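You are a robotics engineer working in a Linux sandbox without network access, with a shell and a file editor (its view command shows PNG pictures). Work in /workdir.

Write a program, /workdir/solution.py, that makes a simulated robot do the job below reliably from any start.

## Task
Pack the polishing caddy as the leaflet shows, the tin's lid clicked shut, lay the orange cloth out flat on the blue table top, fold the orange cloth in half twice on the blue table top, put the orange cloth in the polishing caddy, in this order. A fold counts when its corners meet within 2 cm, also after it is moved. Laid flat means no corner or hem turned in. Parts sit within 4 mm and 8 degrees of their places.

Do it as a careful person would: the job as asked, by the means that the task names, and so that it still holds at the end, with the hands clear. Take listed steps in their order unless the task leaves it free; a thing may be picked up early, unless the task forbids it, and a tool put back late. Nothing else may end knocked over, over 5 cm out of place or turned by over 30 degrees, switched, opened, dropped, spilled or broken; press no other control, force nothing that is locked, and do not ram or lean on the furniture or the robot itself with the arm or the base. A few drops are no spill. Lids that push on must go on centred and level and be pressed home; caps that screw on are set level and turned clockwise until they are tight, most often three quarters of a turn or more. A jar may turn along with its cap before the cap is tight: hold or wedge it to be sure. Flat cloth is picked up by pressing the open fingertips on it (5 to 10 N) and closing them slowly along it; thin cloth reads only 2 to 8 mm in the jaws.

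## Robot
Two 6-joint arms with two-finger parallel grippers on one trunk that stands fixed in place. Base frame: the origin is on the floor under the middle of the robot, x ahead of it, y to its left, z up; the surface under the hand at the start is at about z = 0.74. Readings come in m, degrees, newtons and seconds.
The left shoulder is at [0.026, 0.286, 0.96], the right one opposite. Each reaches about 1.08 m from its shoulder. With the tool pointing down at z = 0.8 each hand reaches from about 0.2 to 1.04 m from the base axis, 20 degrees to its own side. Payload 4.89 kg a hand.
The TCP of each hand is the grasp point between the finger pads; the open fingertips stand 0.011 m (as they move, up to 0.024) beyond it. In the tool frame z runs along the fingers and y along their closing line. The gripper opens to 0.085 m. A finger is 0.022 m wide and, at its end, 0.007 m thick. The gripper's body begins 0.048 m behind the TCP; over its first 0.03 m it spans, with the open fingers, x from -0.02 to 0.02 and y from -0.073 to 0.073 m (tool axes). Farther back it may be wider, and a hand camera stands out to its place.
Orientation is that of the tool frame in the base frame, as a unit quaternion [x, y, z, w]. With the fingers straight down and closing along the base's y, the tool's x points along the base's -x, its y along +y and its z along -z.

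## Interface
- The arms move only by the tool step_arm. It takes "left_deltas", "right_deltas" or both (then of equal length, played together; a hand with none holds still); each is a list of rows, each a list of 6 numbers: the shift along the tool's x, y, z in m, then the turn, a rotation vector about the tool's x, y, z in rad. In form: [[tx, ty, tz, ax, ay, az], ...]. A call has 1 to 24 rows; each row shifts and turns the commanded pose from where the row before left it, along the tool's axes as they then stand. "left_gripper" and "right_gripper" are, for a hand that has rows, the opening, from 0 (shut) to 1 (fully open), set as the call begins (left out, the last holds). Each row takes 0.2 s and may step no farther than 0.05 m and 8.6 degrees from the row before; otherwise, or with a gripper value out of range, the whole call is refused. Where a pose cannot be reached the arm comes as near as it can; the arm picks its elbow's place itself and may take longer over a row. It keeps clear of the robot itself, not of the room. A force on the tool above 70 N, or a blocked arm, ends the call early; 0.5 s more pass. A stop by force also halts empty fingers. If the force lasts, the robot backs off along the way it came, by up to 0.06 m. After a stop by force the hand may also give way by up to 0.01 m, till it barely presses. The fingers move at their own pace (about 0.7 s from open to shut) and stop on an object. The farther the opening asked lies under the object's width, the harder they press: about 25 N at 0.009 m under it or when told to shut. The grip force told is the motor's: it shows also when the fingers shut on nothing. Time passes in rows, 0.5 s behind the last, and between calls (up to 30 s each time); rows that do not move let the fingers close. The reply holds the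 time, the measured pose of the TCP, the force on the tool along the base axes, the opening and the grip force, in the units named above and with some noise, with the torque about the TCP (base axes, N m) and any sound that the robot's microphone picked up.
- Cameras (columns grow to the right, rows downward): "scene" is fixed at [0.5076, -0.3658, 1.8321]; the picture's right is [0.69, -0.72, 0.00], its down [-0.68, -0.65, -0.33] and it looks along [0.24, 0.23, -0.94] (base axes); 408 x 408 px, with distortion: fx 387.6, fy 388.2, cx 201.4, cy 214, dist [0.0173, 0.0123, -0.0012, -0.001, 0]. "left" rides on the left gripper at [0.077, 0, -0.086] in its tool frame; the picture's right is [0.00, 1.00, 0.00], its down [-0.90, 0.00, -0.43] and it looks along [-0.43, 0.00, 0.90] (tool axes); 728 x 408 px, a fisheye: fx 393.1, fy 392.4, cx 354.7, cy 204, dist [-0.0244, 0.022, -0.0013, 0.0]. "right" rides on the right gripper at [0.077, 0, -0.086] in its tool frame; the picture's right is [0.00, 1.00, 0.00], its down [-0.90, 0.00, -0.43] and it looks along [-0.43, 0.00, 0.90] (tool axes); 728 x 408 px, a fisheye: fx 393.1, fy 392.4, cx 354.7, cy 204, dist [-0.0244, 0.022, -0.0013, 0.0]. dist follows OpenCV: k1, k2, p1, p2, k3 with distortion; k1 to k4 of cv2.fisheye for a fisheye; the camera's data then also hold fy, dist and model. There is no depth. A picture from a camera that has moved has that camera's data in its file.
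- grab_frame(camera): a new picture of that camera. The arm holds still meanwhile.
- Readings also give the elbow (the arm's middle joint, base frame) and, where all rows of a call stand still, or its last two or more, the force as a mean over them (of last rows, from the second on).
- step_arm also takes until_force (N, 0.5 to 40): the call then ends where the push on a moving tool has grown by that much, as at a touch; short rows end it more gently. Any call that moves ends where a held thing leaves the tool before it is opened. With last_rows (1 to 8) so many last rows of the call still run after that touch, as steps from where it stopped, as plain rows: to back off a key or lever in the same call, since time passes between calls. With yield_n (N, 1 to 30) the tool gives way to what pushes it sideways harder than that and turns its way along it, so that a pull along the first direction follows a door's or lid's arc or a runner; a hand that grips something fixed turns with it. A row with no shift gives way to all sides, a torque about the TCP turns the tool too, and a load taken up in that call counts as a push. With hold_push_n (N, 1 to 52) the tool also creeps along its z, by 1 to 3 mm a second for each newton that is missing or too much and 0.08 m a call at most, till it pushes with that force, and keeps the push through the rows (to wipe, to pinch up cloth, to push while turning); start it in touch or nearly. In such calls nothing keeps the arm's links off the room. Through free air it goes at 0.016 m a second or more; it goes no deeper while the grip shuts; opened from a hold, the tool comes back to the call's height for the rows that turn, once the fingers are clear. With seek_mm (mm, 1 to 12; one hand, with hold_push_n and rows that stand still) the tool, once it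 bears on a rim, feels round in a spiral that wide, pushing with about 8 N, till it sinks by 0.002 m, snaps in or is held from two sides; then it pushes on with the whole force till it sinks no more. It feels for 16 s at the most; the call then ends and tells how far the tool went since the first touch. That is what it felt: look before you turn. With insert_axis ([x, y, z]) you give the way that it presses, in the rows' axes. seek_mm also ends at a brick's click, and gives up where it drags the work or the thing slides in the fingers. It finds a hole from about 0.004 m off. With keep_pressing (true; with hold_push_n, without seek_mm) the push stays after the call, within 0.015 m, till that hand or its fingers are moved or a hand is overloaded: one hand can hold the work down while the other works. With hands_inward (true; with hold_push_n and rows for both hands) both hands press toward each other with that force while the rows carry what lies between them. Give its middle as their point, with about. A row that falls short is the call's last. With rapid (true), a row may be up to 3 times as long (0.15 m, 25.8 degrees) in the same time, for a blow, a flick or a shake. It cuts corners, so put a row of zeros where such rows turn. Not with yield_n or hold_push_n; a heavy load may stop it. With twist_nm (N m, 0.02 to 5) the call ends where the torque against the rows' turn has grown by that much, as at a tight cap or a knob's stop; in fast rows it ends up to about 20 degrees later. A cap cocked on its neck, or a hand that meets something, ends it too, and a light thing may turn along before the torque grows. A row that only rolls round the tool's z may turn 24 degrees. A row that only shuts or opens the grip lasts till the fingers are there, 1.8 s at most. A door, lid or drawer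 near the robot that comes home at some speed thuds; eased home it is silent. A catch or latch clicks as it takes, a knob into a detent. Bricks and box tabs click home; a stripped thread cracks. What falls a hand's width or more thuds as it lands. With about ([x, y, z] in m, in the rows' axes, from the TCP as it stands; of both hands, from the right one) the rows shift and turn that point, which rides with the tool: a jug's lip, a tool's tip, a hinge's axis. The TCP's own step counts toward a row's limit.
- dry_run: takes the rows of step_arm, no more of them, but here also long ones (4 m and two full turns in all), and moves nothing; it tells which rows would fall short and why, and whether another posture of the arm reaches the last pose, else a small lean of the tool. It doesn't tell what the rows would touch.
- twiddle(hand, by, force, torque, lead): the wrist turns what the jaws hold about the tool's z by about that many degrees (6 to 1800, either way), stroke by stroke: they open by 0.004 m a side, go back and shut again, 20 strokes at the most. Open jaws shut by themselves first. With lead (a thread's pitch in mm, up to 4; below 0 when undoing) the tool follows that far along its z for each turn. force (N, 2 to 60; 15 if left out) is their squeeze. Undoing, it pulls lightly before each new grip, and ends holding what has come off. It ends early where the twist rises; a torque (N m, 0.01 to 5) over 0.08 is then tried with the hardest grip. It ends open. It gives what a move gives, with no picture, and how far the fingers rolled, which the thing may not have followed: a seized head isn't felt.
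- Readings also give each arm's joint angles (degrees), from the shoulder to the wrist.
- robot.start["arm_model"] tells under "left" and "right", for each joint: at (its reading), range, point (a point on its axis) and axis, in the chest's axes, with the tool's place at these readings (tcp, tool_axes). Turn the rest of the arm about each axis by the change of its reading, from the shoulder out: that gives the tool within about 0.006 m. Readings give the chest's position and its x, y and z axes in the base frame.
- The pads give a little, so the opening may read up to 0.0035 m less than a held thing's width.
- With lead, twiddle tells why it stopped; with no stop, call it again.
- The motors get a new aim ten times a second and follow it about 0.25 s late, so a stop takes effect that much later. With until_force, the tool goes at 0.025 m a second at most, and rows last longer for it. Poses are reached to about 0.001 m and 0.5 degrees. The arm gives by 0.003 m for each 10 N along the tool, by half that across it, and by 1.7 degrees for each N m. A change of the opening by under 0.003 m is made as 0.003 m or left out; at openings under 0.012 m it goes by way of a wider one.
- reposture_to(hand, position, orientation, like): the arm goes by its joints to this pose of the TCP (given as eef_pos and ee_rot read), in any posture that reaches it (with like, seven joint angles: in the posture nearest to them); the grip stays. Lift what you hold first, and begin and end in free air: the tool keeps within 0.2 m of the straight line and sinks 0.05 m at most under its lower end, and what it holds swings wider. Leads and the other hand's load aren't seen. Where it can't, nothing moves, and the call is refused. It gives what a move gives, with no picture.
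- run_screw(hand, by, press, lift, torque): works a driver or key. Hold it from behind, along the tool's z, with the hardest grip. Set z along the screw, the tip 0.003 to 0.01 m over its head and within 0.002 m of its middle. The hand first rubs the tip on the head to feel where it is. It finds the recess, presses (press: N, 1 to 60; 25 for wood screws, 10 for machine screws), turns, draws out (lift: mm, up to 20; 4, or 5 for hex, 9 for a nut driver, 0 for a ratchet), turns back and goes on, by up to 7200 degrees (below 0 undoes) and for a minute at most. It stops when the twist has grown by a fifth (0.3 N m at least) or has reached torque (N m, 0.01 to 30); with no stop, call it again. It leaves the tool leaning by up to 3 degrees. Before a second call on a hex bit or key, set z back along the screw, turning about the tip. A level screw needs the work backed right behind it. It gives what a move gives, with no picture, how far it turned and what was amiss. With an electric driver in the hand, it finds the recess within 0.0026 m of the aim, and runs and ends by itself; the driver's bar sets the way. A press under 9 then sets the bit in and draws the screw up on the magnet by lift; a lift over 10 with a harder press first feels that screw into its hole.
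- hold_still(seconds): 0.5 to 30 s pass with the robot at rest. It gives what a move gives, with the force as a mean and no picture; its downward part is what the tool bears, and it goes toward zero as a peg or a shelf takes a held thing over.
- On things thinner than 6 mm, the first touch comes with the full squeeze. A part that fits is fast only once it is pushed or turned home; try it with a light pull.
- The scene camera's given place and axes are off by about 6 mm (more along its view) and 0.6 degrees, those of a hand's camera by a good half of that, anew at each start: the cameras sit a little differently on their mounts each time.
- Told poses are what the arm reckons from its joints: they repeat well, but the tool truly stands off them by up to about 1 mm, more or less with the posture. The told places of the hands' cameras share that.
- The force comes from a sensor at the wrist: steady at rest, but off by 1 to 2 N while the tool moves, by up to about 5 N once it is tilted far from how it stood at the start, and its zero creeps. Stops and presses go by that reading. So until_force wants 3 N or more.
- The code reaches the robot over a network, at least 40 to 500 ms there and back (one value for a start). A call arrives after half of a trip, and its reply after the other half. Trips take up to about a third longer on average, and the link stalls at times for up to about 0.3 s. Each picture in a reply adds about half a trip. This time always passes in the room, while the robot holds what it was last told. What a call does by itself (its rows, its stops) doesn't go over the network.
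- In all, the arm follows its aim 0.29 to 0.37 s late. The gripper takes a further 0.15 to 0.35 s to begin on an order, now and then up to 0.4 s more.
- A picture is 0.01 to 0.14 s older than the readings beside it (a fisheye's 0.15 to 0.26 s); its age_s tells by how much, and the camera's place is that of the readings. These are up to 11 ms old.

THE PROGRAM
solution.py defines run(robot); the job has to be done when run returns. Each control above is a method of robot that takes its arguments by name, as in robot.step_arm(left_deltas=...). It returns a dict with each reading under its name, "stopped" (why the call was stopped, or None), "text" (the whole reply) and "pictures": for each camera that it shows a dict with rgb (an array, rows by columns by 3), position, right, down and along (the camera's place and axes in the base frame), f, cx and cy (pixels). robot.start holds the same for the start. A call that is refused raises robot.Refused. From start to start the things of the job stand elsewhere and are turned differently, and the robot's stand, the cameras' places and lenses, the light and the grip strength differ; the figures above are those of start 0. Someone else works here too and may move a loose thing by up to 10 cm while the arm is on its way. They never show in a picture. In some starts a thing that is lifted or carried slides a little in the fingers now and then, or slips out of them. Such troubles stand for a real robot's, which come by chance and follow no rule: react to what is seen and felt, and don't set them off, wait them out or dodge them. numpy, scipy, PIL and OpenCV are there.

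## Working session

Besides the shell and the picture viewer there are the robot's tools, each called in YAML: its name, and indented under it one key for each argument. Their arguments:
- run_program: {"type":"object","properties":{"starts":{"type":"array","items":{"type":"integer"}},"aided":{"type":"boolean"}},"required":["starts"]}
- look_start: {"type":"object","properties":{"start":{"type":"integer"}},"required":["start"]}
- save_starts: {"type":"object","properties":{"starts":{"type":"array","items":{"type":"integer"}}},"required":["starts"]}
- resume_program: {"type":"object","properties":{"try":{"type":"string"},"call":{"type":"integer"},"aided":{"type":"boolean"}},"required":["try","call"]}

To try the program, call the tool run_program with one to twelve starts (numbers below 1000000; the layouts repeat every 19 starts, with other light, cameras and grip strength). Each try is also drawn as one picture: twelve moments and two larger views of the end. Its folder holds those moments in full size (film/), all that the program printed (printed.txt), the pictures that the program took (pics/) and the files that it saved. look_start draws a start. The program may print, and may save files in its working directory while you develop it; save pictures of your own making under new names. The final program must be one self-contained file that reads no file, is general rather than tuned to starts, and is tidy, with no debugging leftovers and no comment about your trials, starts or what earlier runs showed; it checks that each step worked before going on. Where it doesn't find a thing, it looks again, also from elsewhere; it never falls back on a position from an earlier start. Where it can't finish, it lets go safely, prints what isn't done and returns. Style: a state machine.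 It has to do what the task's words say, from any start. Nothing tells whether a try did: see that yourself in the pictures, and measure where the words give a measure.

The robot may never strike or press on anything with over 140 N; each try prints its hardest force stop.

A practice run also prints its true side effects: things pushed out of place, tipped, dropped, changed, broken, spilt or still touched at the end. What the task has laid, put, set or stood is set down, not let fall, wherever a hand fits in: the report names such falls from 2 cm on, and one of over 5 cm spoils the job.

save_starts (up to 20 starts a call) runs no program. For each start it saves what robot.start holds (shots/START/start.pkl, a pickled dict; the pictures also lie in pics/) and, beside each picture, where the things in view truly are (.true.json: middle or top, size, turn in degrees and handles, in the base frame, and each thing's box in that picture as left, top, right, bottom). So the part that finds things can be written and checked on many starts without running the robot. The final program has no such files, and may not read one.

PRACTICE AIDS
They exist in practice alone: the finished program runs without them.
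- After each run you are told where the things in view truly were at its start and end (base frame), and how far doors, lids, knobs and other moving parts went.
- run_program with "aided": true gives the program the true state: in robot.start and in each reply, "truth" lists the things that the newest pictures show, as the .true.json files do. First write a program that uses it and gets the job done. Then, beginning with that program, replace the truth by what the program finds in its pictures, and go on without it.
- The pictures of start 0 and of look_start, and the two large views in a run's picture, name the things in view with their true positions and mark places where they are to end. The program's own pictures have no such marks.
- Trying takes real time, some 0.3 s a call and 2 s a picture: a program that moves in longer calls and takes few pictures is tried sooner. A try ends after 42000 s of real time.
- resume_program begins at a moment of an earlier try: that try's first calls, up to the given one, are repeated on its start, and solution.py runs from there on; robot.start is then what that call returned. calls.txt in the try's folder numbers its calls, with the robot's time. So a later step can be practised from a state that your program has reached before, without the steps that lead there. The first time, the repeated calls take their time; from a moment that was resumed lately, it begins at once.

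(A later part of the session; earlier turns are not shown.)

```bash
cd /workdir && cat src/vision.py src/finders.py
```

```text
# ---------------------------------------------------------------- pictures

TABLE_COLOUR = np.array([0.515, 0.61, 0.715])
# hue from, hue to, least and most saturation, least and most value
COLOURS = {"table": (198, 230, 0.11, 0.46, 0.27, 1), "cloth": (16, 47, 0.24, 1, 0.3, 1),
           "yellow": (41, 68, 0.11, 1, 0.25, 1), "gold": (28, 72, 0.09, 1, 0.15, 1),
           "red": (-18, 13, 0.42, 1, 0.08, 1), "purple": (248, 295, 0.38, 1, 0.08, 1), "teal": (165, 197, 0.42, 1, 0.08, 1),
           "white": (0, 360, 0, 0.12, 0.6, 1), "pale": (0, 360, 0, 0.14, 0.3, 1),
           "dark": (0, 360, 0, 0.6, 0, 0.27), "grey": (0, 360, 0, 0.2, 0, 0.48)}


def remap(image, pixels):
    pixels = np.asarray(pixels, np.float32)
    return cv2.remap(image, pixels[..., 0], pixels[..., 1], cv2.INTER_LINEAR)


def blur(image, width):
    return cv2.GaussianBlur(image, (0, 0), width)


def grow(mask, by):
    """Widens a mask by so many cells, or narrows it for a negative number."""
    disc = cv2.getStructuringElement(cv2.MORPH_ELLIPSE, (2 * abs(by) + 1,) * 2)
    return (cv2.dilate if by > 0 else cv2.erode)(mask.astype(np.uint8), disc) > 0


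def blobs(mask, least=1):
    """The connected parts of a mask, largest first."""
    _, labels, stats, _ = cv2.connectedComponentsWithStats(mask.astype(np.uint8))
    order = 1 + np.argsort(-stats[1:, cv2.CC_STAT_AREA])
    return [labels == k for k in order[:6] if stats[k, cv2.CC_STAT_AREA] >= least]


def filled(shape, pixels):
    """The mask of the convex hull of some pixels."""
    hull = cv2.convexHull(np.round(pixels).astype(np.int32))
    return cv2.fillConvexPoly(np.zeros(shape[:2], np.uint8), hull, 1) > 0


def cells(mask):
    return np.argwhere(mask)[:, ::-1]


def ground(x0, x1, y0, y1, size, z=TABLE):
    """A level grid of points; x runs along its rows."""
    x, y = np.meshgrid(np.arange(x0, x1, size), np.arange(y0, y1, size))
    return np.stack([x, y, np.full_like(x, z)], -1)


def spots(grid, places):
    """The points of a grid at these columns and rows."""
    return grid[0, 0] + np.pad(places, ((0, 0), (0, 1))) * (grid[0, 1, 0] - grid[0, 0, 0])


class View:
    """A picture from a hand's fisheye camera: maps between the base frame and its pixels."""

    def __init__(self, picture, mount=np.zeros(6), gains=np.ones(3)):
        self.picture = picture
        self.focal, self.centre = np.array([picture["f"], picture["fy"]]), np.array([picture["cx"], picture["cy"]])
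        self.recolour(gains)
        self.remount(mount)
        self.clear = np.pad(np.ones(np.subtract(self.rgb.shape[:2], 4), bool), 2)

    def hide(self, points):
        """Marks what lies behind these points as out of sight."""
        self.clear = self.clear & ~grow(filled(self.rgb.shape, self.pixels(points)), 4)

    def hide_colour(self, colour):
        self.clear = self.clear & ~grow(grow(self.mask(colour) > 0, -1), 4)

    def hide_fingers(self, pose, opening):
        half, tip = opening / 2, tip_reach(opening)
        pad = box_points([-0.012, 0.012], [half - 0.001, half + 0.010], [tip + 0.001, tip - 0.038])
        knuckle = np.vstack([box_points([-0.012, 0.015], [half + 0.002, half + 0.018], [tip - 0.016]),
                             box_points([-0.02, 0.021], [half - 0.004, half + 0.029], [tip - 0.040]),
                             box_points([-0.02, 0.021], [0.004, half / 2 + 0.05], [tip - 0.08])])
        for piece, side in product((pad, knuckle), ([1, 1, 1], [1, -1, 1])):
            self.hide(placed(piece * side, pose))

    def recolour(self, gains):
        """Scales red, green and blue, so that what was overexposed stays white."""
        self.rgb = np.minimum(np.asarray(self.picture["rgb"]) * gains / 255, min(*gains, 1.0)).astype(np.float32)
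        self.hsv, self.masks = cv2.cvtColor(blur(self.rgb, 0.6), cv2.COLOR_RGB2HSV), {}

    def remount(self, mount):
        """Places the camera: mount is its shift and turn from where it is said to be, in its own axes."""
        told = Rotation.from_matrix(np.column_stack([self.picture[k] for k in ("right", "down", "along")])).as_matrix()
        self.origin = self.picture["position"] + told @ mount[:3]
        self.axes = told @ spin(mount[3:])

    def bend(self, angle):
        return angle * np.polyval([*self.picture["dist"][3::-1], 1.0], angle ** 2)

    def pixels(self, points):
        p = (points - self.origin) @ self.axes
        side = np.hypot(p[..., 0], p[..., 1]) + 1e-12
        return self.centre + self.focal * p[..., :2] * (self.bend(np.minimum(np.arctan2(side, p[..., 2]), 1.5)) / side)[..., None]

    def on_plane(self, pixels, z=TABLE):
        q = (pixels - self.centre) / self.focal
        angle = bent = norm(q)[..., None] + 1e-12
        for _ in range(6):
            angle = angle + bent - self.bend(angle)
        ray = np.concatenate([q * np.sin(angle) / bent, np.cos(angle)], -1) @ self.axes.T
        return self.origin + ray * (z - self.origin[2]) / np.minimum(ray[..., 2:], -1e-6)

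    def mask(self, colour):
        """1 where the picture has this colour and 0 elsewhere; "shade" instead grows with darkness."""
        if colour not in self.masks:
            hue, saturation, value = np.moveaxis(self.hsv, -1, 0)
            if colour == "shade":
                found = -3 * np.log(value + 0.04)
            elif colour == "black":
                found = np.maximum(self.mask("dark"), self.mask("grey"))
            else:
                h0, h1, s0, s1, v0, v1 = COLOURS[colour]
                found = ((hue - h0) % 360 <= h1 - h0) & (s0 <= saturation) & (saturation <= s1 + 1e-4) & (v0 <= value) & (value <= v1 + 1e-4)
            self.masks[colour] = found.astype(np.float32)
        return self.masks[colour]

    def sample(self, image, points):
        return remap(np.asarray(image, np.float32), self.pixels(points))

    def sees(self, points):
        return self.sample(self.clear, points) > 0.99


def survey_map(views, colour, grid):
    """For each point of the grid, the share of the views seeing it in which it has this colour; nan if unseen."""
    seen = np.array([view.sees(grid) for view in views])
    votes = np.array([view.sample(view.mask(colour), grid) for view in views])
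    return np.where(seen.any(0), (seen * votes).sum(0) / np.maximum(seen.sum(0), 1), np.nan)


def balance(views):
    """Finds the gains that give the table top its true colour in a camera's pictures."""
    grid = ground(0.53, 0.9, -0.58, 0.55, 0.01)
    rgb = np.vstack([view.sample(view.rgb, grid)[view.sees(grid)] for view in views])
    rgb = rgb[rgb[:, 2] > 0.8 * rgb[:, 0]]
    gains = TABLE_COLOUR / np.median(rgb[rgb[:, 1] > 0.7 * np.percentile(rgb[:, 1], 75)], 0)
    for view in views:
        view.recolour(gains)
    return gains


def scratches(view, grid):
    """The marks on the bare table top, as seen straight from above."""
    top, value = view.sample(view.mask("table"), grid) > 0.5, view.sample(view.hsv[..., 2], grid)
    top &= value > 0.65 * np.percentile(np.r_[value[top], 0.0], 70)
    bare = grow(grow(grow(top, -1), 5), -12) & grow(view.sees(grid), -8)
    tint = view.sample(np.log((view.rgb[..., 0] + 0.02) / (view.rgb[..., 2] + 0.02)), grid)
    return np.clip(blur(tint, 1.0) - blur(tint, 3.5), -0.03, 0.06) * blur(bare.astype(np.float32), 1.5)


def matches(first, second, search, half=16):
    """Patches found in both maps: their cell in each, and a weight that knows a line from a spot."""
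    for row in range(half + search, first.shape[0] - half - search, 20):
        for col in range(half + search, first.shape[1] - half - search, 20):
            patch = first[row - half:row + half + 1, col - half:col + half + 1]
            if (patch[4:-4, 4:-4] > 0.012).sum() < 8:
                continue
            wide = half + search
            score = cv2.matchTemplate(second[row - wide:row + wide + 1, col - wide:col + wide + 1], patch, cv2.TM_CCORR_NORMED)
            r, c = np.unravel_index(np.argmax(score), score.shape)
            if score[r, c] < 0.75 or not (0 < r < 2 * search and 0 < c < 2 * search):
                continue
            s = score[r - 1:r + 2, c - 1:c + 2].astype(float)
            mixed = (s[0, 2] + s[2, 0] - s[0, 0] - s[2, 2]) / 4
            curve = np.array([[2 * s[1, 1] - s[1, 0] - s[1, 2], mixed], [mixed, 2 * s[1, 1] - s[0, 1] - s[2, 1]]])
            sharp, ways = np.linalg.eigh(curve)
            weight = np.sqrt(np.clip(sharp / max(sharp[1], 1e-9) - 0.12, 0, 1))[:, None] * ways.T
            fine = np.linalg.solve(curve + 0.01 * np.eye(2), [(s[1, 2] - s[1, 0]) / 2, (s[2, 1] - s[0, 1]) / 2])
            yield np.array([col, row]), np.array([col + c - search, row + r - search]) + np.clip(fine, -1, 1), weight


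def calibrate(views):
    """Finds how a camera really sits on its hand, so that its pictures of the table's marks agree."""
    middle, mount = np.mean([view.origin for view in views], 0), np.zeros(6)
    grid = ground(middle[0] - 0.3, middle[0] + 0.35, middle[1] - 0.35, middle[1] + 0.35, 0.001)
    spread = np.repeat([0.003, 0.3], 3)
    for search in (14, 3):
        maps, pairs = [scratches(view, grid) for view in views], []
        for i, j in combinations(range(len(views)), 2):
            found = list(matches(maps[i], maps[j], search))
            if found:
                *places, weights = map(np.array, zip(*found))
                pairs.append((weights, [(views[k], views[k].pixels(spots(grid, p))) for k, p in zip((i, j), places)]))
        if sum(len(weights) for weights, _ in pairs) < 25:
            break

        def misfit(scaled):
            for view in views:
                view.remount(scaled * spread)
            gaps = [weights @ (a.on_plane(p) - b.on_plane(q))[:, :2, None] for weights, ((a, p), (b, q)) in pairs]
            return np.r_[np.concatenate(gaps).ravel() / 0.0005, 0.5 * scaled]

        mount = spread * least_squares(misfit, mount / spread, loss="soft_l1" if search > 3 else "cauchy").x
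        misfit(mount / spread)
    return mount


# ---------------------------------------------------------------- fitting shapes to pictures

Piece = namedtuple("Piece", "points colour solid")      # a convex piece of a thing, in the thing's own axes
Fit = namedtuple("Fit", "origin frame share count")     # share: of the outline in sight, what the pictures bear out


def turned_piece(profile, colour, solid=True, middle=(0.0, 0.0, 0.0)):
    """A round piece, from (radius, height) pairs."""
    ring = np.array([toward(a) for a in range(0, 360, 10)])
    return Piece(np.vstack([ring * r + Z * z + middle for r, z in profile]), colour, solid)


def contours(view, pieces, origin, frame):
    """For each piece, points on its outline that no later or like piece hides, with the way the outline runs there."""
    eye = (view.origin - origin) @ frame
    ahead = unit(np.vstack([piece.points for piece in pieces]).mean(0) - eye)
    across = np.linalg.svd(ahead[None])[2][1:]
    across[1] = np.cross(ahead, across[0])
    drawn = lambda p: (p - eye) @ across.T / np.maximum((p - eye) @ ahead, 0.01)[:, None]
    rims = [piece.points[cv2.convexHull(drawn(piece.points).astype(np.float32), returnPoints=False).ravel()] for piece in pieces]
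    for i, (piece, rim) in enumerate(zip(pieces, rims)):
        runs = np.roll(rim, -1, 0) - rim
        ends = np.cumsum(norm(runs))
        marks = np.arange(0.001, ends[-1], max(0.002, ends[-1] / 150))
        k = np.searchsorted(ends, marks)
        points, ways = rim[k] + runs[k] * (1 - (ends[k] - marks) / norm(runs[k]))[:, None], runs[k] / norm(runs[k])[:, None]
        keep = np.ones(len(points), bool)
        for j, (other, hull) in enumerate(zip(pieces, map(drawn, rims))):
            if piece.solid and other.solid and (j > i or j < i and other.colour == piece.colour):
                inward = (np.roll(hull, -1, 0) - hull)[:, ::-1] * [-1, 1]
                keep &= ((drawn(points)[:, None] - hull) * inward / norm(inward)[:, None]).sum(-1).min(1) < -0.004
        if piece.colour and keep.any():
            yield piece.colour, points[keep], ways[keep]


def edges(view, colour, pixels, normals, span):
    """How far along each outward normal the colour ends, and whether it clearly does."""
    steps = np.arange(-span - 2, span + 2.1, 0.5)
    line = pixels[:, None] + normals[:, None] * steps[:, None]
    rgb, inside = remap(view.rgb, line), remap(view.mask(colour), line)
    steep, ending = norm(rgb[:, 6:-2] - rgb[:, 2:-6]), np.clip(inside[:, :-8] - inside[:, 8:], 0, 1)
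    steps, rows = steps[4:-4], np.arange(len(pixels))
    best = np.argmax(np.sqrt(steep) * ending * np.exp(-0.5 * (steps / span) ** 2), 1)
    weights = (steep / (steep[rows, best, None] + 1e-6)) ** 4 * (abs(steps - steps[best, None]) <= 1.5) + 1e-9
    hidden = remap(view.clear.astype(np.float32), line[:, len(line[0]) // 2 + np.array([-4, 4])]).min(1) < 0.99
    return weights @ steps / weights.sum(1), (ending[rows, best] > 0.45) & ~hidden, ~hidden


def fit(views, pieces, origin, frame, loose, spans=(10, 5, 3, 2)):
    """Moves a shape till its outlines lie on edges in the pictures.

    loose tells how far it may be off along (m) and about (degrees) its own x, y and z.
    """
    free, loose = np.flatnonzero(loose), np.array(loose, float)
    guess, good, seen = np.zeros(len(free)), 0, 0

    def moved(scaled):
        change = np.zeros(6)
        change[free] = scaled * loose[free]
        return origin + frame @ change[:3], frame @ spin(change[3:])

    def misfit(scaled):
        o, f = moved(scaled)
        return np.concatenate([((view.pixels(o + p @ f.T) - aim) * n).sum(1) for view, p, aim, n in found] + [scaled])

    for span in spans:
        (o, f), found, seen = moved(guess), [], 0
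        for view in views:
            for colour, points, ways in contours(view, pieces, o, f):
                pixels = view.pixels(o + points @ f.T)
                along = view.pixels(o + (points + 1e-4 * ways) @ f.T) - pixels
                normals = along[:, ::-1] * [1, -1] / (norm(along)[:, None] + 1e-12)
                offsets, clear, in_sight = edges(view, colour, pixels, normals, span)
                found.append((view, points[clear], (pixels + normals * offsets[:, None])[clear], normals[clear]))
                seen += in_sight.sum()
        if sum(len(f[1]) for f in found) < 10:
            return Fit(o, f, 0.0, 0)
        result = least_squares(misfit, guess, loss="cauchy", f_scale=max(0.7, span / 4), xtol=1e-3, ftol=1e-4)
        if abs(result.x).max() > 15:
            return Fit(o, f, 0.0, 0)
        guess, good = result.x, int((abs(result.fun[:-len(free)]) < 1.3).sum())
    return Fit(*moved(guess), good / max(seen, 1), good)


# ---------------------------------------------------------------- finding things

def bottle(colour, radius, shoulder, neck_radius, neck, top):
    return [turned_piece([(radius, 0.001), (radius, shoulder), (neck_radius, neck)], colour),
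            turned_piece([(0.009, neck), (0.009, top)], "pale")]


WAX = turned_piece([(0.0236, 0.0335)], "gold", False)
SHAPES = dict(zip(PARTS, (
    [turned_piece([(0.0272, 0.002), (0.0272, 0.016)], "gold"), turned_piece([(0.0275, 0.016), (0.0275, 0.033)], None), WAX],
    [turned_piece([(0.0277, 0.0), (0.0277, 0.012), (0.0265, 0.013)], "gold")],
    bottle("red", 0.019, 0.0685, 0.009, 0.081, 0.0945),
    bottle("purple", 0.0158, 0.0585, 0.0085, 0.0715, 0.0845),
    bottle("teal", 0.013, 0.049, 0.0065, 0.0612, 0.0745))))
TWIN = {TIN: LID, LID: TIN}       # these two look alike from above
NOTHING = Fit(np.zeros(3), np.eye(3), 0.0, 0)
Cloth = namedtuple("Cloth", "corners area whole")       # corners run anticlockwise; whole: none of it is out of sight


def body(name, place):
    return place.origin + np.vstack([piece.points for piece in SHAPES[name]]) @ place.frame.T


def upright(place):
    return place.frame[2, 2] > 0.98


def sure(found, share=0.6):
    return found.share > share and found.count >= 15


def find_edge(views):
    """The x of the table's front edge, from cameras that stand over the table."""
    grid, votes = ground(0.2, 0.7, -0.5, 0.5, 0.002), 0
    xs = grid[0, :, 0]
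    for view in views:
        top = view.sample(view.mask("table"), grid) > 0.5
        floor = view.sees(grid) & ~grow(top, 1)
        votes += (np.roll(top, -3, 1) & np.roll(floor, 3, 1)).sum(0) * (xs < view.origin[0] - 0.02)
    if votes.max() < 100:
        raise Trouble("the table's edge is not in sight")
    near = (votes > votes.max() / 2) & (abs(xs - xs[votes.argmax()]) < 0.012)
    return np.average(xs[near], weights=votes[near])


def find_leaflet(views, edge):
    """Posts that stand for the leaflet, which leans back from its lower edge."""
    grid = ground(edge + 0.2, edge + 0.74, -0.58, 0.45, 0.005)
    paper = blobs(grow(grow(grow(survey_map(views, "white", grid) > 0.6, -1), 3), -2), 200)
    if not paper:
        return np.zeros((0, 4))
    corners = spots(grid, cv2.approxPolyDP(cv2.convexHull(cells(paper[0]).astype(np.float32)), 2.0, True)[:, 0])
    a, b = max(zip(corners, np.roll(corners, -1, 0)), key=lambda side: side[0][1] - side[1][1])
    half = max(0.42 - norm(a - b) / 2, 0.21)
    sheet = [outline(rectangle(near, 0.19 - near, -half, half, z), 0.03) for near, z in ((0.0, 0.06), (0.03, 0.15), (0.06, 0.265))]
    return as_posts(np.vstack(sheet) @ turn(heading(a - b) - 90).T + (a + b) / 2, 0.01)


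def fit_caddy(views, guess, packed, loose=0.004, spans=(8, 4, 2, 2)):
    boxes = [Piece(box_points([-0.11, 0.11], ys, [0.0, top - TABLE]), "shade", True)
             for ys, top in (([-0.1405, 0.0705], RIM), ([0.0705, 0.1405], BLOCK))]
    wells = [turned_piece([(part.width / 2 + 0.001, BLOCK - TABLE)], "shade", False, (part.well, WELL_ROW, 0.0))
             for name, part in PARTS.items() if name != LID and name not in packed]
    return fit(views, boxes + wells, at(guess, TABLE), turn(guess[2]), [loose, loose, 0, 0, 0, loose * 400], spans)


def find_caddy(views, edge, packed, known=None):
    """Looks for a dark oblong on the table; its wells, or how it stood before, tell which end is which."""
    size, best = 0.006, (0, None)
    grid, around = ground(edge - 0.1, edge + 0.75, -0.9, 0.35, size, TABLE + 0.015), ground(-0.18, 0.181, -0.18, 0.181, size)
    dark = np.nan_to_num(survey_map(views, "black", grid) - survey_map(views, "table", grid)) * (grid[..., 0] > edge)
    for yaw in range(0, 180, 4):
        outside = (abs(around @ turn(yaw))[..., :2] - [0.11, 0.14]).max(-1)
        score = cv2.filter2D(dark, -1, np.where(outside < 0, 1.0, -1.0 * (outside < 0.025)), borderType=cv2.BORDER_CONSTANT)
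        if score.max() > best[0]:
            best = score.max(), at(grid.reshape(-1, 3)[score.argmax()], yaw)
    if best[1] is None:
        return NOTHING
    guess = best[1]
    yaws = [guess[2], guess[2] - 180] if known is None else [known[2] + wrap(guess[2] - known[2], 180)]
    return max((fit_caddy(views, at(guess, yaw), packed, 0.008, (16, 8, 4, 2, 2)) for yaw in yaws), key=lambda found: found.count)


def sightings(views, name, edge):
    """Patches of the part's colour and about its size, as points at its height; the best seen come first."""
    part, found = PARTS[name], []
    colour = "yellow" if name in TWIN else SHAPES[name][0].colour
    for view in views:
        for blob in blobs(grow(grow(grow(view.mask(colour) * view.clear > 0, -1), 5), -4), 120):
            points = view.on_plane(cells(blob)[::3], TABLE + min(part.height * 0.9, 0.035))
            middle = points.mean(0)
            area = blob.sum() * (norm(middle - view.origin) / view.focal[0]) ** 2
            if 0.3 < area / part.width ** 2 < 4 and edge < middle[0] < edge + 0.78 and abs(middle[1]) < 0.8:
                found.append((view, points))
    return sorted(found, key=lambda seen: norm(seen[1].mean(0) - seen[0].origin))


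def refit(views, name, place, spans=(10, 5, 3, 2)):
    """Fits a part that should still be about where it was."""
    loose = [0.006, 0.006, 0, 0, 0, 0] if place.frame[2, 2] > 0.999 else [0.004, 0.004, 0.006, 8, 5, 0]
    return fit(views, SHAPES[name], place.origin, place.frame, loose, spans)


def fit_seat(views, caddy, name):
    """Fits what shows of a part in its well, or the lid on the tin, where it may sit askew."""
    goal, loose = seat(caddy, name), [0.003, 0.003, 0, 0, 0, 0]
    shape = [piece._replace(points=np.maximum(piece.points, [-1, -1, BLOCK - goal[2]])) for piece in SHAPES[name]]
    if name == LID:
        loose[2:5] = 0.002, 3, 3
    found = fit(views, [WAX] if name == TIN else shape, goal, np.eye(3), loose, (8, 4, 3, 2))
    return found if found.origin[2] > goal[2] - 0.004 else NOTHING


def guesses(view, points, name, floor, standing):
    """How a part may stand, or else lean or lie, given a patch of its colour."""
    part, pixels = PARTS[name], view.pixels(points)
    foot = at(view.on_plane(pixels, points[0, 2] + floor - TABLE).mean(0), floor)
    if standing:
        return [Fit(foot, np.eye(3), 0, 0)]
    points = view.on_plane(pixels, floor + part.width / 2)
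    long = np.linalg.svd(points - points.mean(0), full_matrices=False)[2][0]
    return [Fit(points.mean(0) - way * part.height * 0.42, np.column_stack([Z, np.cross(way, Z), way]), 0, 0)
            for way in (long, -long) if name not in TWIN] + [Fit(foot + Z * 0.004, spin([3, 3, 0]), 0, 0)]


def find_part(views, name, scene):
    """Looks for a part by its colour and shape."""
    seen, best, twin = sightings(views, name, scene.edge), NOTHING, TWIN.get(name)
    for standing, (view, points) in product((True, False), seen[:10]):
        if twin in scene.parts and norm(flat(points.mean(0) - scene.parts[twin].origin)) < 0.03:
            continue
        witnesses = [other for other, patch in seen if norm(patch.mean(0) - points.mean(0)) < 0.05][:3]
        attempt = lambda shape, guess: refit(witnesses, shape, refit([view], shape, guess, (16, 8, 4)), (5, 3, 2))
        for guess in guesses(view, points, name, scene.support(points.mean(0)), standing):
            found = attempt(name, guess)
            rests = TABLE - 0.008 < body(name, found)[:, 2].min() < RIM + 0.015
            if rests and not (standing and twin and attempt(twin, guess).count > found.count):
                best = max(best, found, key=lambda f: f.share * min(f.count, 40))
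        if sure(best, 0.72):
            break
    return best


def find_cloth(views, middle, aside=0.34):
    """The largest four-sided figure inside the outline of the cloth that lies around middle."""
    size = 0.0015
    grid = ground(middle[0] - 0.34, middle[0] + 0.34, middle[1] - aside, middle[1] + aside, size, TABLE + 0.003)
    share = survey_map(views, "cloth", grid)
    found = blobs(grow(grow(share > 0.5, -1), 1), 3000)
    if not found:
        return None
    rim = max(cv2.findContours(found[0].astype(np.uint8), cv2.RETR_EXTERNAL, cv2.CHAIN_APPROX_NONE)[0], key=len)
    hull = cv2.approxPolyDP(cv2.convexHull(rim), 0.7, True)[:, 0].astype(np.float32)
    best = max(combinations(hull, 4), key=lambda four: cv2.contourArea(np.array(four)), default=None)
    whole = not (grow(found[0], 3) & np.pad(np.isnan(share[1:-1, 1:-1]), 1, constant_values=True)).any()
    return best and Cloth(spots(grid, best), cv2.contourArea(rim) * size ** 2, whole)
```

```bash
cd /workdir && cat src/scene.py src/job.py
```

```text
# ---------------------------------------------------------------- what is where

class Scene:
    """What is known of the things on the table."""

    def __init__(self):
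        self.edge = self.caddy = self.cloth = None
        self.leaflet = np.zeros((0, 4))
        self.parts, self.packed = {}, []

    def loose(self):
        return [name for name in PARTS if name not in self.packed]

    def support(self, point):
        """The height at which a thing would stand at this point."""
        x, y, _ = flat(point - self.caddy) @ turn(self.caddy[2])
        if abs(x) < 0.11 and abs(y) < 0.14:
            return FLOOR if y < 0.07 else BLOCK
        return TABLE + 0.004 * (cv2.pointPolygonTest(self.cloth.corners[:, :2].astype(np.float32), tuple(point[:2]), False) > 0)

    def in_seat(self, name):
        return name in self.parts and abs(self.parts[name].origin - seat(self.caddy, name)).max() < 0.0048

    def place_caddy(self, found):
        self.caddy = at(found.origin, heading(found.frame[:, 0]))
        self.parts.update({name: Fit(seat(self.caddy, name), np.eye(3), 0, 0) for name in self.packed})

    def update_caddy(self, views):
        """Takes the caddy's place from these pictures. False if they do not show it."""
        for view, name in product(views, self.packed):
            view.hide(body(name, self.parts[name]))
        found = NOTHING if self.caddy is None else fit_caddy(views, self.caddy, self.packed)
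        if not sure(found, 0.66):
            found = find_caddy(views, self.edge, self.packed, self.caddy)
        if sure(found):
            self.place_caddy(found)
        return sure(found)

    def update_part(self, views, name):
        """Takes a loose part's place from these pictures. False if they do not show it."""
        searches = [(lambda: fit_seat(views, self.caddy, name), 0.48, name == self.loose()[0]),
                    (lambda: refit(views, name, self.parts[name]), 0.72, name in self.parts),
                    (lambda: find_part(views, name, self), 0.6, True)]
        for search, share, fitting in searches:
            found = search() if fitting else NOTHING
            if sure(found, share):
                self.parts[name] = found
                return True
        return False

    def tray_rim(self):
        return outline(on_caddy(self.caddy, rectangle(-0.1075, 0.1075, -0.138, 0.0685, RIM)), 0.006)

    def in_tray(self, points, slack):
        offsets = (points - on_caddy(self.caddy, [0, TRAY, 0])) @ turn(self.caddy[2])
        return (abs(offsets[..., :2]) < np.add([0.105, 0.101], slack)).all()

    def posts(self, *but):
        """Everything that the hands keep clear of, but for the things named."""
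        rows = [self.leaflet]
        for name, place in self.parts.items():
            if name not in but:
                radius, axis = PARTS[name].width / 2, place.frame[:, 2]
                line = np.linspace(place.origin, place.origin + axis * PARTS[name].height, 5)
                rows.append(as_posts(line + Z * radius * norm(axis[:2]), radius))
        if "caddy" not in but:
            block = outline(on_caddy(self.caddy, rectangle(-0.105, 0.105, 0.075, 0.135, BLOCK - 0.002)))
            rows += [as_posts(self.tray_rim(), 0.002), as_posts(block, 0.005)]
        if "cloth" not in but:
            rows.append(as_posts(outline(self.cloth.corners + Z * 0.003), 0.003))
        return np.vstack(rows)

    def bare_spots(self, name, room):
        """Places on the table with this much room around them, those on the part's way to its well first."""
        posts, found = self.posts(name), []
        for spot in box_points(self.edge + np.arange(0.06, 0.37, 0.03), np.arange(-0.45, 0.46, 0.03), [TABLE]):
            gap = clearance(spot[None], posts)
            if gap > room and self.support(spot) == TABLE:
                way = norm(spot - self.parts[name].origin) + norm(spot - seat(self.caddy, name))
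                found.append((way + 0.01 / min(gap - room + 0.02, 0.06), spot))
        return [spot for _, spot in sorted(found, key=lambda pair: pair[0])]


# ---------------------------------------------------------------- looking and getting about

OTHER = {"left": "right", "right": "left"}
PARK = {"left": pose_at([0.42, 0.58, 1.0]), "right": pose_at([0.50, -0.45, 1.0])}
CRUISE = TABLE + 0.19             # a hand at this height passes over everything but the leaflet


def overlook(point, height, yaw, lean=0):
    """The pose at which a hand's camera, this far from a point of the table, has it in the middle of its free view."""
    pose = leaning(at(point, TABLE), yaw, lean)
    return shifted(pose, -axes(pose) @ [0.077 - 0.34 * height, 0, height - 0.086])


class Worker:
    """What all the steps share."""

    def __init__(self, robot):
        self.robot, self.arms, self.scene = robot, Arms(robot), Scene()
        self.cameras = {}         # for each hand, its camera's mount and gains

    def look(self, hand, hide=True):
        self.arms.rest()
        view = View(self.robot.grab_frame(camera=hand)["pictures"][hand], **self.cameras.get(hand, {}))
        if hide:
            view.hide_fingers(self.arms.measured(hand), self.arms.width(hand))
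        return view

    def gap(self, hand, pose, hull, posts):
        """Room between the posts and the hand with its wrist, and between the table and the wrist."""
        wrist = self.arms.reach[hand].wrist_points(pose)
        near = posts[norm(posts[:, :2] - pose[:2]) < 0.5]
        over_table = np.maximum(wrist[:, 2] - TABLE, self.scene.edge - wrist[:, 0])
        return min(clearance(np.vstack([placed(hull, pose), wrist]), near), over_table.min())

    def margin(self, waypoints, opening, *but):
        """The least room or spare reach on the way through these waypoints."""
        hull, posts = hand_points(opening), self.scene.posts("cloth", *but)
        return min(min(self.arms.reach[h].spare(pose), self.gap(h, pose, hull, posts)) for w in waypoints for h, pose in w.items())

    def hop(self, goals, grip=FULL):
        """Takes empty hands up, across and down to new poses."""
        arms = self.arms
        above = lambda poses: {h: arms.reach[h].nearest(raised(pose, CRUISE)) for h, pose in poses.items()}
        low = {h: arms.aim[h] for h in goals if arms.aim[h][2] < CRUISE - 0.005}
        if low:
            arms.go(above(low))
        arms.go(above(goals), grip=grip)
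        if any(pose[2] < CRUISE for pose in goals.values()):
            arms.go(goals, step=0.025)

    def park(self, *hands):
        away = [h for h in hands if norm(self.arms.aim[h] - PARK[h]) > 0.01]
        if away:
            self.hop({h: PARK[h] for h in away})

    def view_cloth(self, middle, height, yaw):
        """Finds the cloth with the left hand's camera, from more sides if some of it is out of sight."""
        views = []
        self.park("right")
        for rise, twist in ((0.0, 0), (0.04, 0), (0.04, 60), (0.08, -60)):
            self.hop({"left": overlook(middle, min(height + rise, 0.5), yaw + twist)})
            views.append(self.look("left"))
            cloth = find_cloth(views, middle)
            if cloth and cloth.whole:
                self.scene.cloth = cloth
                return cloth
            if cloth:
                middle = cloth.corners.mean(0)
        raise Trouble("the cloth is not in sight")


# ---------------------------------------------------------------- the whole job

MOST_STEPS, MOST_TROUBLES = 90, 10


class Job(Packing, Folding):
    """The state machine: each state is a method that returns the name of the next one, or None at the end."""

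    def __init__(self, robot):
        super().__init__(robot)
        self.troubles, self.stowed = 0, False

    def let_everything_go(self):
        """Lowers what the hands hold till it rests, opens them and takes them up."""
        arms = self.arms
        for hand in HANDS:
            if self.grip is not None and hand == self.plan.hand or 0.001 < arms.width(hand) < 0.012:
                arms.nudge([hand], Z * min(0.0, TABLE + 0.012 - tip_of(arms.aim[hand])[2]), until_force=4, step=0.02)
        self.grip = None
        for hand in HANDS:
            arms.stay([hand], grip=min(FULL, arms.width(hand) + 0.025))
        for hand in HANDS:
            arms.move({hand: raised(arms.aim[hand], CRUISE)}, step=0.025)

    def recover(self):
        """Frees the hands after a step has failed, so that the work can go on from a new look at the table."""
        self.arms.rest()
        if self.grip is not None and not self.still_holding():
            self.scene.parts.pop(self.name)
            self.grip = None
        if self.grip is not None and self.troubles % 3:
            return "set_down"
        self.let_everything_go()
        return "survey"

    def check_all(self):
        """Looks into the caddy, from more sides if need be, to see that everything is in its place."""
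        scene, views, seen = self.scene, [], {TIN}
        self.park("left")
        for yaw in (0, 70, -70):
            self.hop({"right": overlook(scene.caddy, 0.34, yaw)})
            views.append(self.look("right"))
            bare = copy(views[-1])
            bare.hide_colour("cloth")
            scene.update_caddy([bare])
            seen |= {name for name in PARTS if name not in seen and sure(fit_seat(views[-1:], scene.caddy, name), 0.45)}
            cloth = find_cloth(views, scene.caddy)
            self.stowed = bool(cloth and has_shape(cloth, PACKET) and scene.in_tray(cloth.corners, 0.012))
            if self.stowed and len(seen) == len(PARTS):
                break
        scene.packed = [name for name in scene.packed if name in seen]
        return None

    def undone(self):
        tasks = {f"the {name} is not in its place": name in self.scene.packed for name in PARTS}
        tasks.update({"the cloth is not laid flat": self.shape is not None, "the cloth is not folded twice": self.shape == PACKET,
                      "the cloth does not lie folded in the caddy": self.stowed})
        return [task for task, done in tasks.items() if not done]

    def run(self):
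        state = "survey"
        for _ in range(MOST_STEPS):
            try:
                state = getattr(self, state)()
            except Exception as trouble:
                print(f"{state} failed: {trouble}")
                state, self.troubles = "recover", self.troubles + 1
            if state is None or self.troubles > MOST_TROUBLES:
                break
        try:
            if state is not None:
                self.let_everything_go()
            self.park(*HANDS)
        except (Trouble, self.robot.Refused) as trouble:
            print(f"The hands are not parked: {trouble}")
        print("Not done: " + "; ".join(self.undone()) + "." if self.undone() else "The job is done.")


def run(robot):
    Job(robot).run()
```

```bash
cd /workdir && cat src/packing.py
```

```text
# ---------------------------------------------------------------- packing
# A grip is [x, y, z, lean]: where the part's foot is in tool axes, and at what lean of the hand it stands upright.

Plan = namedtuple("Plan", "cost hand pick put next")
YAWS = range(-195, 226, 15)
TOUR = ((0.54, 0.0, 1.02, 0), (0.62, -0.07, 1.04, 80), (0.72, 0.0, 1.07, 0), (0.62, 0.07, 1.04, -80), (0.54, 0.0, 0.93, 0))
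NUDGES = ((0, 0), (0, 0), (1.8, 0), (-1.8, 0), (0, 1.6), (0, -1.6), (3.5, 0), (-3.5, 0))       # mm


def grasp(name, place, yaw, lean):
    """The pose at which the pads close on the part's axis, with the fingertips clear of what it rests on."""
    part, axis = PARTS[name], place.frame[:, 2]
    corner, cosine = 0.011 * abs(np.sin(np.radians(lean))), np.cos(np.radians(lean))
    if axis[2] > 0.7:
        pad = min(0.018, (part.height - part.grip) / 2)
        along = part.grip + corner + pad * cosine
    else:
        pad, along = min(0.018, (part.width / 2 - 0.002 - corner) / cosine), part.height * 0.45
    return leaning(place.origin + axis * along, yaw, lean, tip_reach(part.width) - pad)


def grip_of(pose, place):
    x, _, z = place.frame[:, 2] @ axes(pose)
    return np.r_[(place.origin - pose[:3]) @ axes(pose), np.degrees(np.arctan2(-x, -z))]


def held_place(pose, grip):
    return Fit(placed(grip[:3], pose), axes(pose) @ axes(leaning(Z, 0, grip[3])).T, 0, 0)


def fit_held(view, name, pose, grip, loose):
    """Fits a part in the hand. loose is about the middle of the pads, in level axes that are turned with the hand."""
    part, place, level = PARTS[name], held_place(pose, grip), turn(pose[3])
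    pads = placed(Z * (tip_reach(part.width) - min(0.018, (part.height - part.grip) / 2)), pose)
    origin, frame = (place.origin - pads) @ level, level.T @ place.frame
    pieces = [piece._replace(points=origin + piece.points @ frame.T) for piece in SHAPES[name]]
    found = max((fit([view], pieces, pads - Z * slid, level, loose, (14, 8, 4, 2)) for slid in (0, 2 * loose[2], 4 * loose[2])),
                key=lambda found: found.count)
    return found._replace(origin=found.origin + found.frame @ origin, frame=found.frame @ frame)


def carrying(grip, foot, yaw, lean):
    pose = leaning(foot, yaw, lean)
    return shifted(pose, -axes(pose) @ grip[:3])


class Packing(Worker):
    """The steps that put the tin, its lid and the bottles in their wells."""

    def __init__(self, robot):
        super().__init__(robot)
        self.tours, self.misses = 0, Counter()
        self.name = self.plan = self.grip = self.grip_error = None

    # -------- planning

    def cheapest(self, hand, poses, opening, near_yaw, foot):
        """Of some poses for holding the part at foot, the one with most room for the least turn, and what it costs."""
        but = (LID, TIN) if self.name == LID and foot[2] > BLOCK else (self.name,)
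        hull, posts, reach, best = hand_points(opening), self.scene.posts(*but), self.arms.reach[hand], (np.inf, None)
        for pose in sorted(poses, key=lambda p: abs(p[3] - near_yaw)):
            cost = abs(pose[3] - near_yaw) / 90 + max(0, -pose[4]) / 10
            if cost + 0.6 < best[0] and min(reach.spare(pose), reach.spare(shifted(pose, Z * 0.11))) > 0.012:
                gap = self.gap(hand, pose, hull, posts)
                if gap > 0.002 and cost + 0.02 / min(gap, 0.03) < best[0]:
                    best = cost + 0.02 / min(gap, 0.03), pose
        return best

    def best_put(self, hand, grip, foot, near_yaw, lying=None):
        """The best pose for putting the part there: upright, or else, at the lean `lying`, with its cap toward the robot."""
        poses = [carrying(grip, foot, yaw, grip[3] if lying is None else lying) for yaw in YAWS]
        if lying is not None:
            poses = [pose for pose in poses if held_place(pose, grip).frame[0, 2] < -0.9]
        return self.cheapest(hand, poses, PARTS[self.name].width + 0.012, near_yaw, foot)

    def picks(self, hand):
        """The best pose for taking the part, for each way of holding it."""
        place, found = self.scene.parts[self.name], []
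        if upright(place):
            choices = [(lean, YAWS) for lean in (0, 10, -10, 20, -20, 30, -30)]
        else:
            ways = [heading(place.frame[:, 2]) + np.array([-360, 0, 360]) + flip for flip in (0, -180)]
            choices = product((0, 20, -20, 42, -42, 52, -52), ways)
        for lean, yaws in choices:
            poses = [grasp(self.name, place, yaw, lean) for yaw in yaws if YAWS[0] <= yaw <= YAWS[-1]]
            cost, pose = self.cheapest(hand, poses, self.opening(), 10, place.origin)
            if pose is not None:
                found.append((cost, pose, grip_of(pose, place)))
        return found

    def opening(self):
        return min(FULL, PARTS[self.name].width + 0.026)

    def best_plan(self, hand, picks, foot, next_step, most_lean=None):
        best = Plan(np.inf, hand, None, None, next_step)
        for cost, pick, grip in picks:
            lean = lean_of(pick) if most_lean is None else grip[3]
            if cost + abs(lean) / 6 < best.cost and abs(lean) <= (most_lean or 25):
                more, put = self.best_put(hand, grip, foot, pick[3] / 2, lean if most_lean is None else None)
                best = min(best, Plan(cost + more + abs(lean) / 6, hand, pick, put, next_step), key=lambda plan: plan.cost)
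        return best

    def within_reach(self, hand, spots):
        return [spot for spot in spots if self.arms.reach[hand].spare(pose_at(at(spot, CRUISE))) > 0.02]

    def make_plan(self):
        """Straight to the well if the right hand can do that; else first to a spot where the part is easier to take."""
        scene, radius = self.scene, PARTS[self.name].width / 2
        picks = {hand: self.picks(hand) for hand in HANDS}
        standing = upright(scene.parts[self.name])
        plan = self.best_plan("right", picks["right"], seat(scene.caddy, self.name), "insert", 31)
        if plan.cost < 20 and standing:
            return plan
        for lying, hand in product([False] if standing else [False, True], HANDS):
            spots = self.within_reach(hand, scene.bare_spots(self.name, 0.1 if lying else radius + 0.02))
            for spot in (self.within_reach("right", spots) if standing else spots)[:12:2]:
                plan = self.best_plan(hand, picks[hand], spot + Z * radius * lying, "set_down", None if lying else 50)
                if plan.cost < 30:
                    return plan
        raise Trouble("no way to take the " + self.name)

    # -------- handling

    def carry(self, goal):
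        """Takes the part to a pose on a low way that is clear and stays over the table."""
        arms, hand, posts, best = self.arms, self.plan.hand, self.scene.posts(self.name), (np.inf, None)
        load = body(self.name, held_place(arms.aim[hand], self.grip))[::4]
        hull = np.vstack([hand_points(arms.width(hand)), (load - arms.aim[hand][:3]) @ axes(arms.aim[hand])])
        side = toward(heading(goal - arms.aim[hand]) + 90)
        for z, detour in sorted(product(np.arange(TABLE + 0.06, TABLE + 0.27, 0.02), (0, -0.06, 0.06, -0.12, 0.12)),
                                key=lambda option: option[0] + 0.25 * abs(option[1])):
            a, b = raised(arms.aim[hand], z), raised(goal, z)
            way = [a, shifted((a + b) / 2, side * detour), b]
            if detour and way[1][0] < self.scene.edge + 0.05:
                continue
            poses = [a] + [p for p, q in zip(way, way[1:]) for p in np.linspace(p, q, int(norm((q - p)[:3]) / 0.02) + 3)[1:]]
            lack = max(0, 0.015 - min(self.gap(hand, pose, hull, posts) for pose in poses))
            lack += max(0, 0.005 - min(arms.reach[hand].spare(pose) for pose in poses))
            best = min(best, (lack + z / 100, way), key=lambda pair: pair[0])
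            if not lack:
                break
        arms.go(*[{hand: pose} for pose in best[1]], step=0.04)
        if best[1][-1][2] > goal[2] + 0.001:
            arms.go({hand: goal}, step=0.018)

    def still_holding(self):
        return abs(self.arms.width(self.plan.hand) - PARTS[self.name].width) < 0.007

    def seen_grip(self, view, grip, loose=(0, 0.001, 0.003, 0, 2, 0)):
        """The grip that the picture shows; unless told otherwise, the part may have slid down or pivoted between the pads."""
        pose = self.arms.measured(self.plan.hand)
        found = fit_held(view, self.name, pose, grip, loose)
        if not (self.still_holding() and sure(found, 0.35)):
            raise Trouble(f"the {self.name} is not in the hand")
        return grip_of(pose, found)

    def check_grip(self):
        """Sees how far the part has slid since it was taken; returns the picture."""
        view = self.look(self.plan.hand)
        self.grip = self.seen_grip(view, self.grip + self.grip_error) - self.grip_error
        view.hide(body(self.name, held_place(self.arms.measured(self.plan.hand), self.grip)))
        return view

    def lower(self, pose, clear):
        """Goes down to the pose, slowly from `clear` above it, till the part touches. Returns how high that was."""
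        hand = self.plan.hand
        self.arms.go({hand: shifted(pose, Z * clear)}, step=0.015)
        self.arms.move({hand: shifted(pose, -Z * 0.008)}, until_force=4, step=0.003)
        return self.arms.measured(hand)[2] - pose[2]

    def aim_at_seat(self):
        """Looks at the held part and its seat; returns where its foot has to go, or None if the caddy has moved."""
        scene = self.scene
        before, view = seat(scene.caddy, self.name), self.check_grip()
        tin = copy(view)
        if not scene.update_caddy([view]):
            self.find_caddy_again()
            return None
        foot = seat(scene.caddy, self.name)
        if norm(foot - before) > 0.01:
            return None
        if self.name == LID:
            found = fit([tin], [WAX], seat(scene.caddy, TIN), np.eye(3), [0.001, 0.001, 0, 0, 0, 0], (5, 3, 2))
            return at(found.origin, foot[2]) if sure(found) else foot
        return foot

    def sink(self, foot, yaw):
        """Lowers the part into its well, with a light push if it meets the rim. Returns how high it stopped."""
        pose = carrying(self.grip, foot, yaw, self.grip[3])
        if self.lower(pose, 0.021) > 0.004:
            self.arms.stay(["right"], 3, hold_push_n=6, insert_axis=(-axes(pose)[2]).tolist())
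        return self.arms.measured("right")[2] - pose[2]

    def hook_lid(self, foot, yaw):
        """Tilts the lid, hooks its low side over the tin's rim, levels it and lowers it. Returns how high it stopped."""
        def pose(ahead, up, tilt):
            return {"right": carrying(self.grip, foot + toward(yaw) * ahead + Z * up, yaw, self.grip[3] + tilt)}

        stages = (-0.003, 0.0085, 5), (0.0015, 0.008, 5), (0.0015, 0.006, 0)
        self.arms.go(pose(-0.003, 0.0155, 5), step=0.015)
        self.arms.go(*[pose(*stage) for stage in stages for _ in range(2)], step=0.002, angle=2)
        self.arms.move(pose(0.0005, -0.0055, 0), until_force=5, step=0.003)
        return self.arms.measured("right")[2] - pose(0, 0, 0)["right"][2]

    def let_go(self):
        hand, part = self.plan.hand, PARTS[self.name]
        self.scene.parts[self.name] = held_place(self.arms.measured(hand), self.grip)
        self.arms.stay([hand], grip=part.width + 0.012)
        self.grip = None
        self.arms.nudge([hand], Z * (part.height - part.grip + 0.04), step=0.025)

    def find_caddy_again(self):
        for height in (0.28, 0.4):
            pose = overlook(self.scene.caddy, height, 0)
            if self.grip is None:
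                self.hop({"right": pose})
            else:
                self.carry(pose)
            if self.scene.update_caddy([self.look("right") if self.grip is None else self.check_grip()]):
                return
        raise Trouble("the caddy is not in sight")

    # -------- states

    def survey(self):
        """Looks the table over from several sides; the first tour also sets up the cameras."""
        scene, views = self.scene, {h: [] for h in HANDS}
        aside = (0.0, 0.0, -0.12, 0.12)[self.tours % 4]
        self.tours += 1
        for x, y, z, yaw in TOUR:
            self.hop({h: pose_at([x - abs(aside) / 2, y + middle + aside, z], yaw) for h, middle in zip(HANDS, (0.30, -0.32))})
            for h in HANDS:
                views[h].append(self.look(h))
        self.cameras = self.cameras or {h: {"gains": balance(views[h]), "mount": calibrate(views[h])} for h in HANDS}
        both = views["left"] + views["right"]
        scene.edge = scene.edge or find_edge(both)
        scene.leaflet = find_leaflet(both, scene.edge)
        scene.cloth = find_cloth(both, [scene.edge + 0.25, 0.0], 0.66) or scene.cloth
        if not (scene.cloth and scene.update_caddy(views["right"])):
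            raise Trouble("the cloth or the caddy is not in sight")
        missing = [name for name in scene.loose() if not scene.update_part(both, name)]
        if missing and (self.tours < 3 or missing[0] == scene.loose()[0]):
            raise Trouble("not in sight: " + ", ".join(missing))
        return "fetch"

    def fetch(self):
        """Takes the next part, after a last look from just above it."""
        arms, scene = self.arms, self.scene
        if not scene.loose():
            return "inspect_cloth"
        name = self.name = scene.loose()[0]
        if name not in scene.parts:
            return "survey"
        if scene.in_seat(name):
            return "check_seat"
        _, hand, pick, _, next_step = self.plan = self.make_plan()
        self.park(OTHER[hand])
        self.hop({hand: shifted(pick, Z * 0.11)}, self.opening())
        view, before = self.look(hand), scene.parts[name]
        if not scene.update_part([view], name):
            raise Trouble(f"the {name} is gone")
        place = scene.parts[name]
        if norm(place.origin - before.origin) > 0.008 or place.frame[:, 2] @ before.frame[:, 2] < 0.99:
            return "fetch"
        yaw = pick[3] + (0 if upright(place) else wrap(heading(place.frame[:, 2]) - pick[3], 180))
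        pose = grasp(name, place, yaw, lean_of(pick))
        arms.go({hand: shifted(pose, Z * (body(name, place)[:, 2].max() + 0.006 - placed(Z * TIP, pose)[2]))}, step=0.016)
        arms.go({hand: pose}, until_force=6)
        arms.stay([hand], grip=PARTS[name].width - 0.012)
        view = self.look(hand)
        grip = grip_of(arms.measured(hand), place)
        seen = self.seen_grip(view, grip * [1, 0, 1, 1], (0.002, 0.001, 0, 0, 0, 0))
        self.grip = np.where([0, 1, 0, 0], seen, grip if norm((seen - grip)[:3]) < 0.003 else seen)
        self.grip_error = (self.seen_grip(view, self.grip) - self.grip) * [1, 0, 1, 1]
        return next_step

    def set_down(self):
        """Puts the part on a bare spot of the table."""
        hand, put = self.plan.hand, self.plan.put
        if self.plan.next != "set_down":
            spots = self.within_reach(hand, self.scene.bare_spots(self.name, PARTS[self.name].width / 2 + 0.03))
            put = next((put for spot in spots[:30] for _, put in [self.best_put(hand, self.grip, spot, 0)] if put is not None), None)
            if put is None:
                raise Trouble("no bare spot for the " + self.name)
        target = held_place(put, self.grip)
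        foot = at(target.origin, TABLE + (0 if target.frame[2, 2] > 0.7 else PARTS[self.name].width / 2))
        self.carry(shifted(put, Z * 0.04))
        before = self.grip[3]
        self.check_grip()
        lean = self.grip[3] if target.frame[2, 2] > 0.7 else lean_of(put) + self.grip[3] - before
        self.lower(carrying(self.grip, foot, put[3], lean), 0.008)
        self.let_go()
        self.scene.parts[self.name] = Fit(foot, np.eye(3) if target.frame[2, 2] > 0.7 else target.frame, 0, 0)
        return "fetch"

    def insert(self):
        """Lowers the part into its well, or the lid on to the tin; if it lands on the rim, lifts it and tries beside."""
        arms, name, lean = self.arms, self.name, self.grip[3]
        _, pose = self.best_put("right", self.grip, seat(self.scene.caddy, name), arms.aim["right"][3] / 2)
        if pose is None:
            return "set_down"
        yaw, arms.clicked = pose[3], False
        aside = toward(yaw) * 0.035 * max(0.0, 1 - lean / 25) * (name == LID)
        hover = arms.reach["right"].nearest(shifted(pose, Z * 0.045 + aside))
        self.carry(hover)
        for attempt in range(len(NUDGES)):
            foot = self.aim_at_seat()
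            if foot is None:
                return "insert"
            if name == LID and attempt and abs(self.grip[3] - lean) > 2.5:
                break
            foot = foot + turn(yaw) @ flat(NUDGES[self.misses[name] % len(NUDGES)]) / 1000
            high = self.hook_lid(foot, yaw) if name == LID else self.sink(foot, yaw)
            if high < 0.0045 or arms.clicked:
                self.let_go()
                return "check_seat"
            self.misses[name] += 1
            arms.nudge(["right"], Z * (0.03 - high), step=0.01)
            arms.go({"right": hover}, step=0.015)
        return "set_down"

    def check_seat(self):
        """Sees, from more sides if need be, that the part stands in its seat."""
        scene, name = self.scene, self.name
        for yaw in (None, 0, 60):
            if yaw is not None:
                self.hop({"right": overlook((seat(scene.caddy, name) + scene.caddy) / 2, 0.3, yaw)})
            view = self.look("right")
            bare = copy(view)
            bare.hide(body(name, scene.parts[name]))
            if scene.update_caddy([bare]) and scene.update_part([view], name) and scene.in_seat(name):
                break
        else:
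            raise Trouble(f"the {name} is not in its place")
        if name == LID and not self.arms.clicked:
            return "press_lid"
        scene.packed.append(name)
        return "fetch"

    def press_lid(self):
        """Presses the middle of the lid with the shut fingertips till it clicks."""
        arms, near = self.arms, self.arms.aim["right"]
        top = seat(self.scene.caddy, LID) + Z * PARTS[LID].height
        poses = [leaning(top, near[3], lean_of(near) * share, TIP) for share in (0.0, 0.5, 1.0)]
        pose = next((p for p in poses if arms.reach["right"].spare(raised(p, near[2])) > 0.008), poses[-1])
        for force in (48, 52):
            arms.go({"right": shifted(pose, Z * 0.03)}, grip=0, step=0.02)
            arms.go({"right": shifted(pose, Z * 0.01)}, step=0.01)
            arms.move({"right": shifted(pose, -Z * 0.008)}, until_force=4, step=0.004)
            arms.stay(["right"], 6, hold_push_n=force)
            arms.nudge(["right"], Z * 0.07, step=0.02)
            if arms.clicked:
                arms.stay(["right"], grip=FULL)
                return "check_seat"
        raise Trouble("the lid did not click")
```

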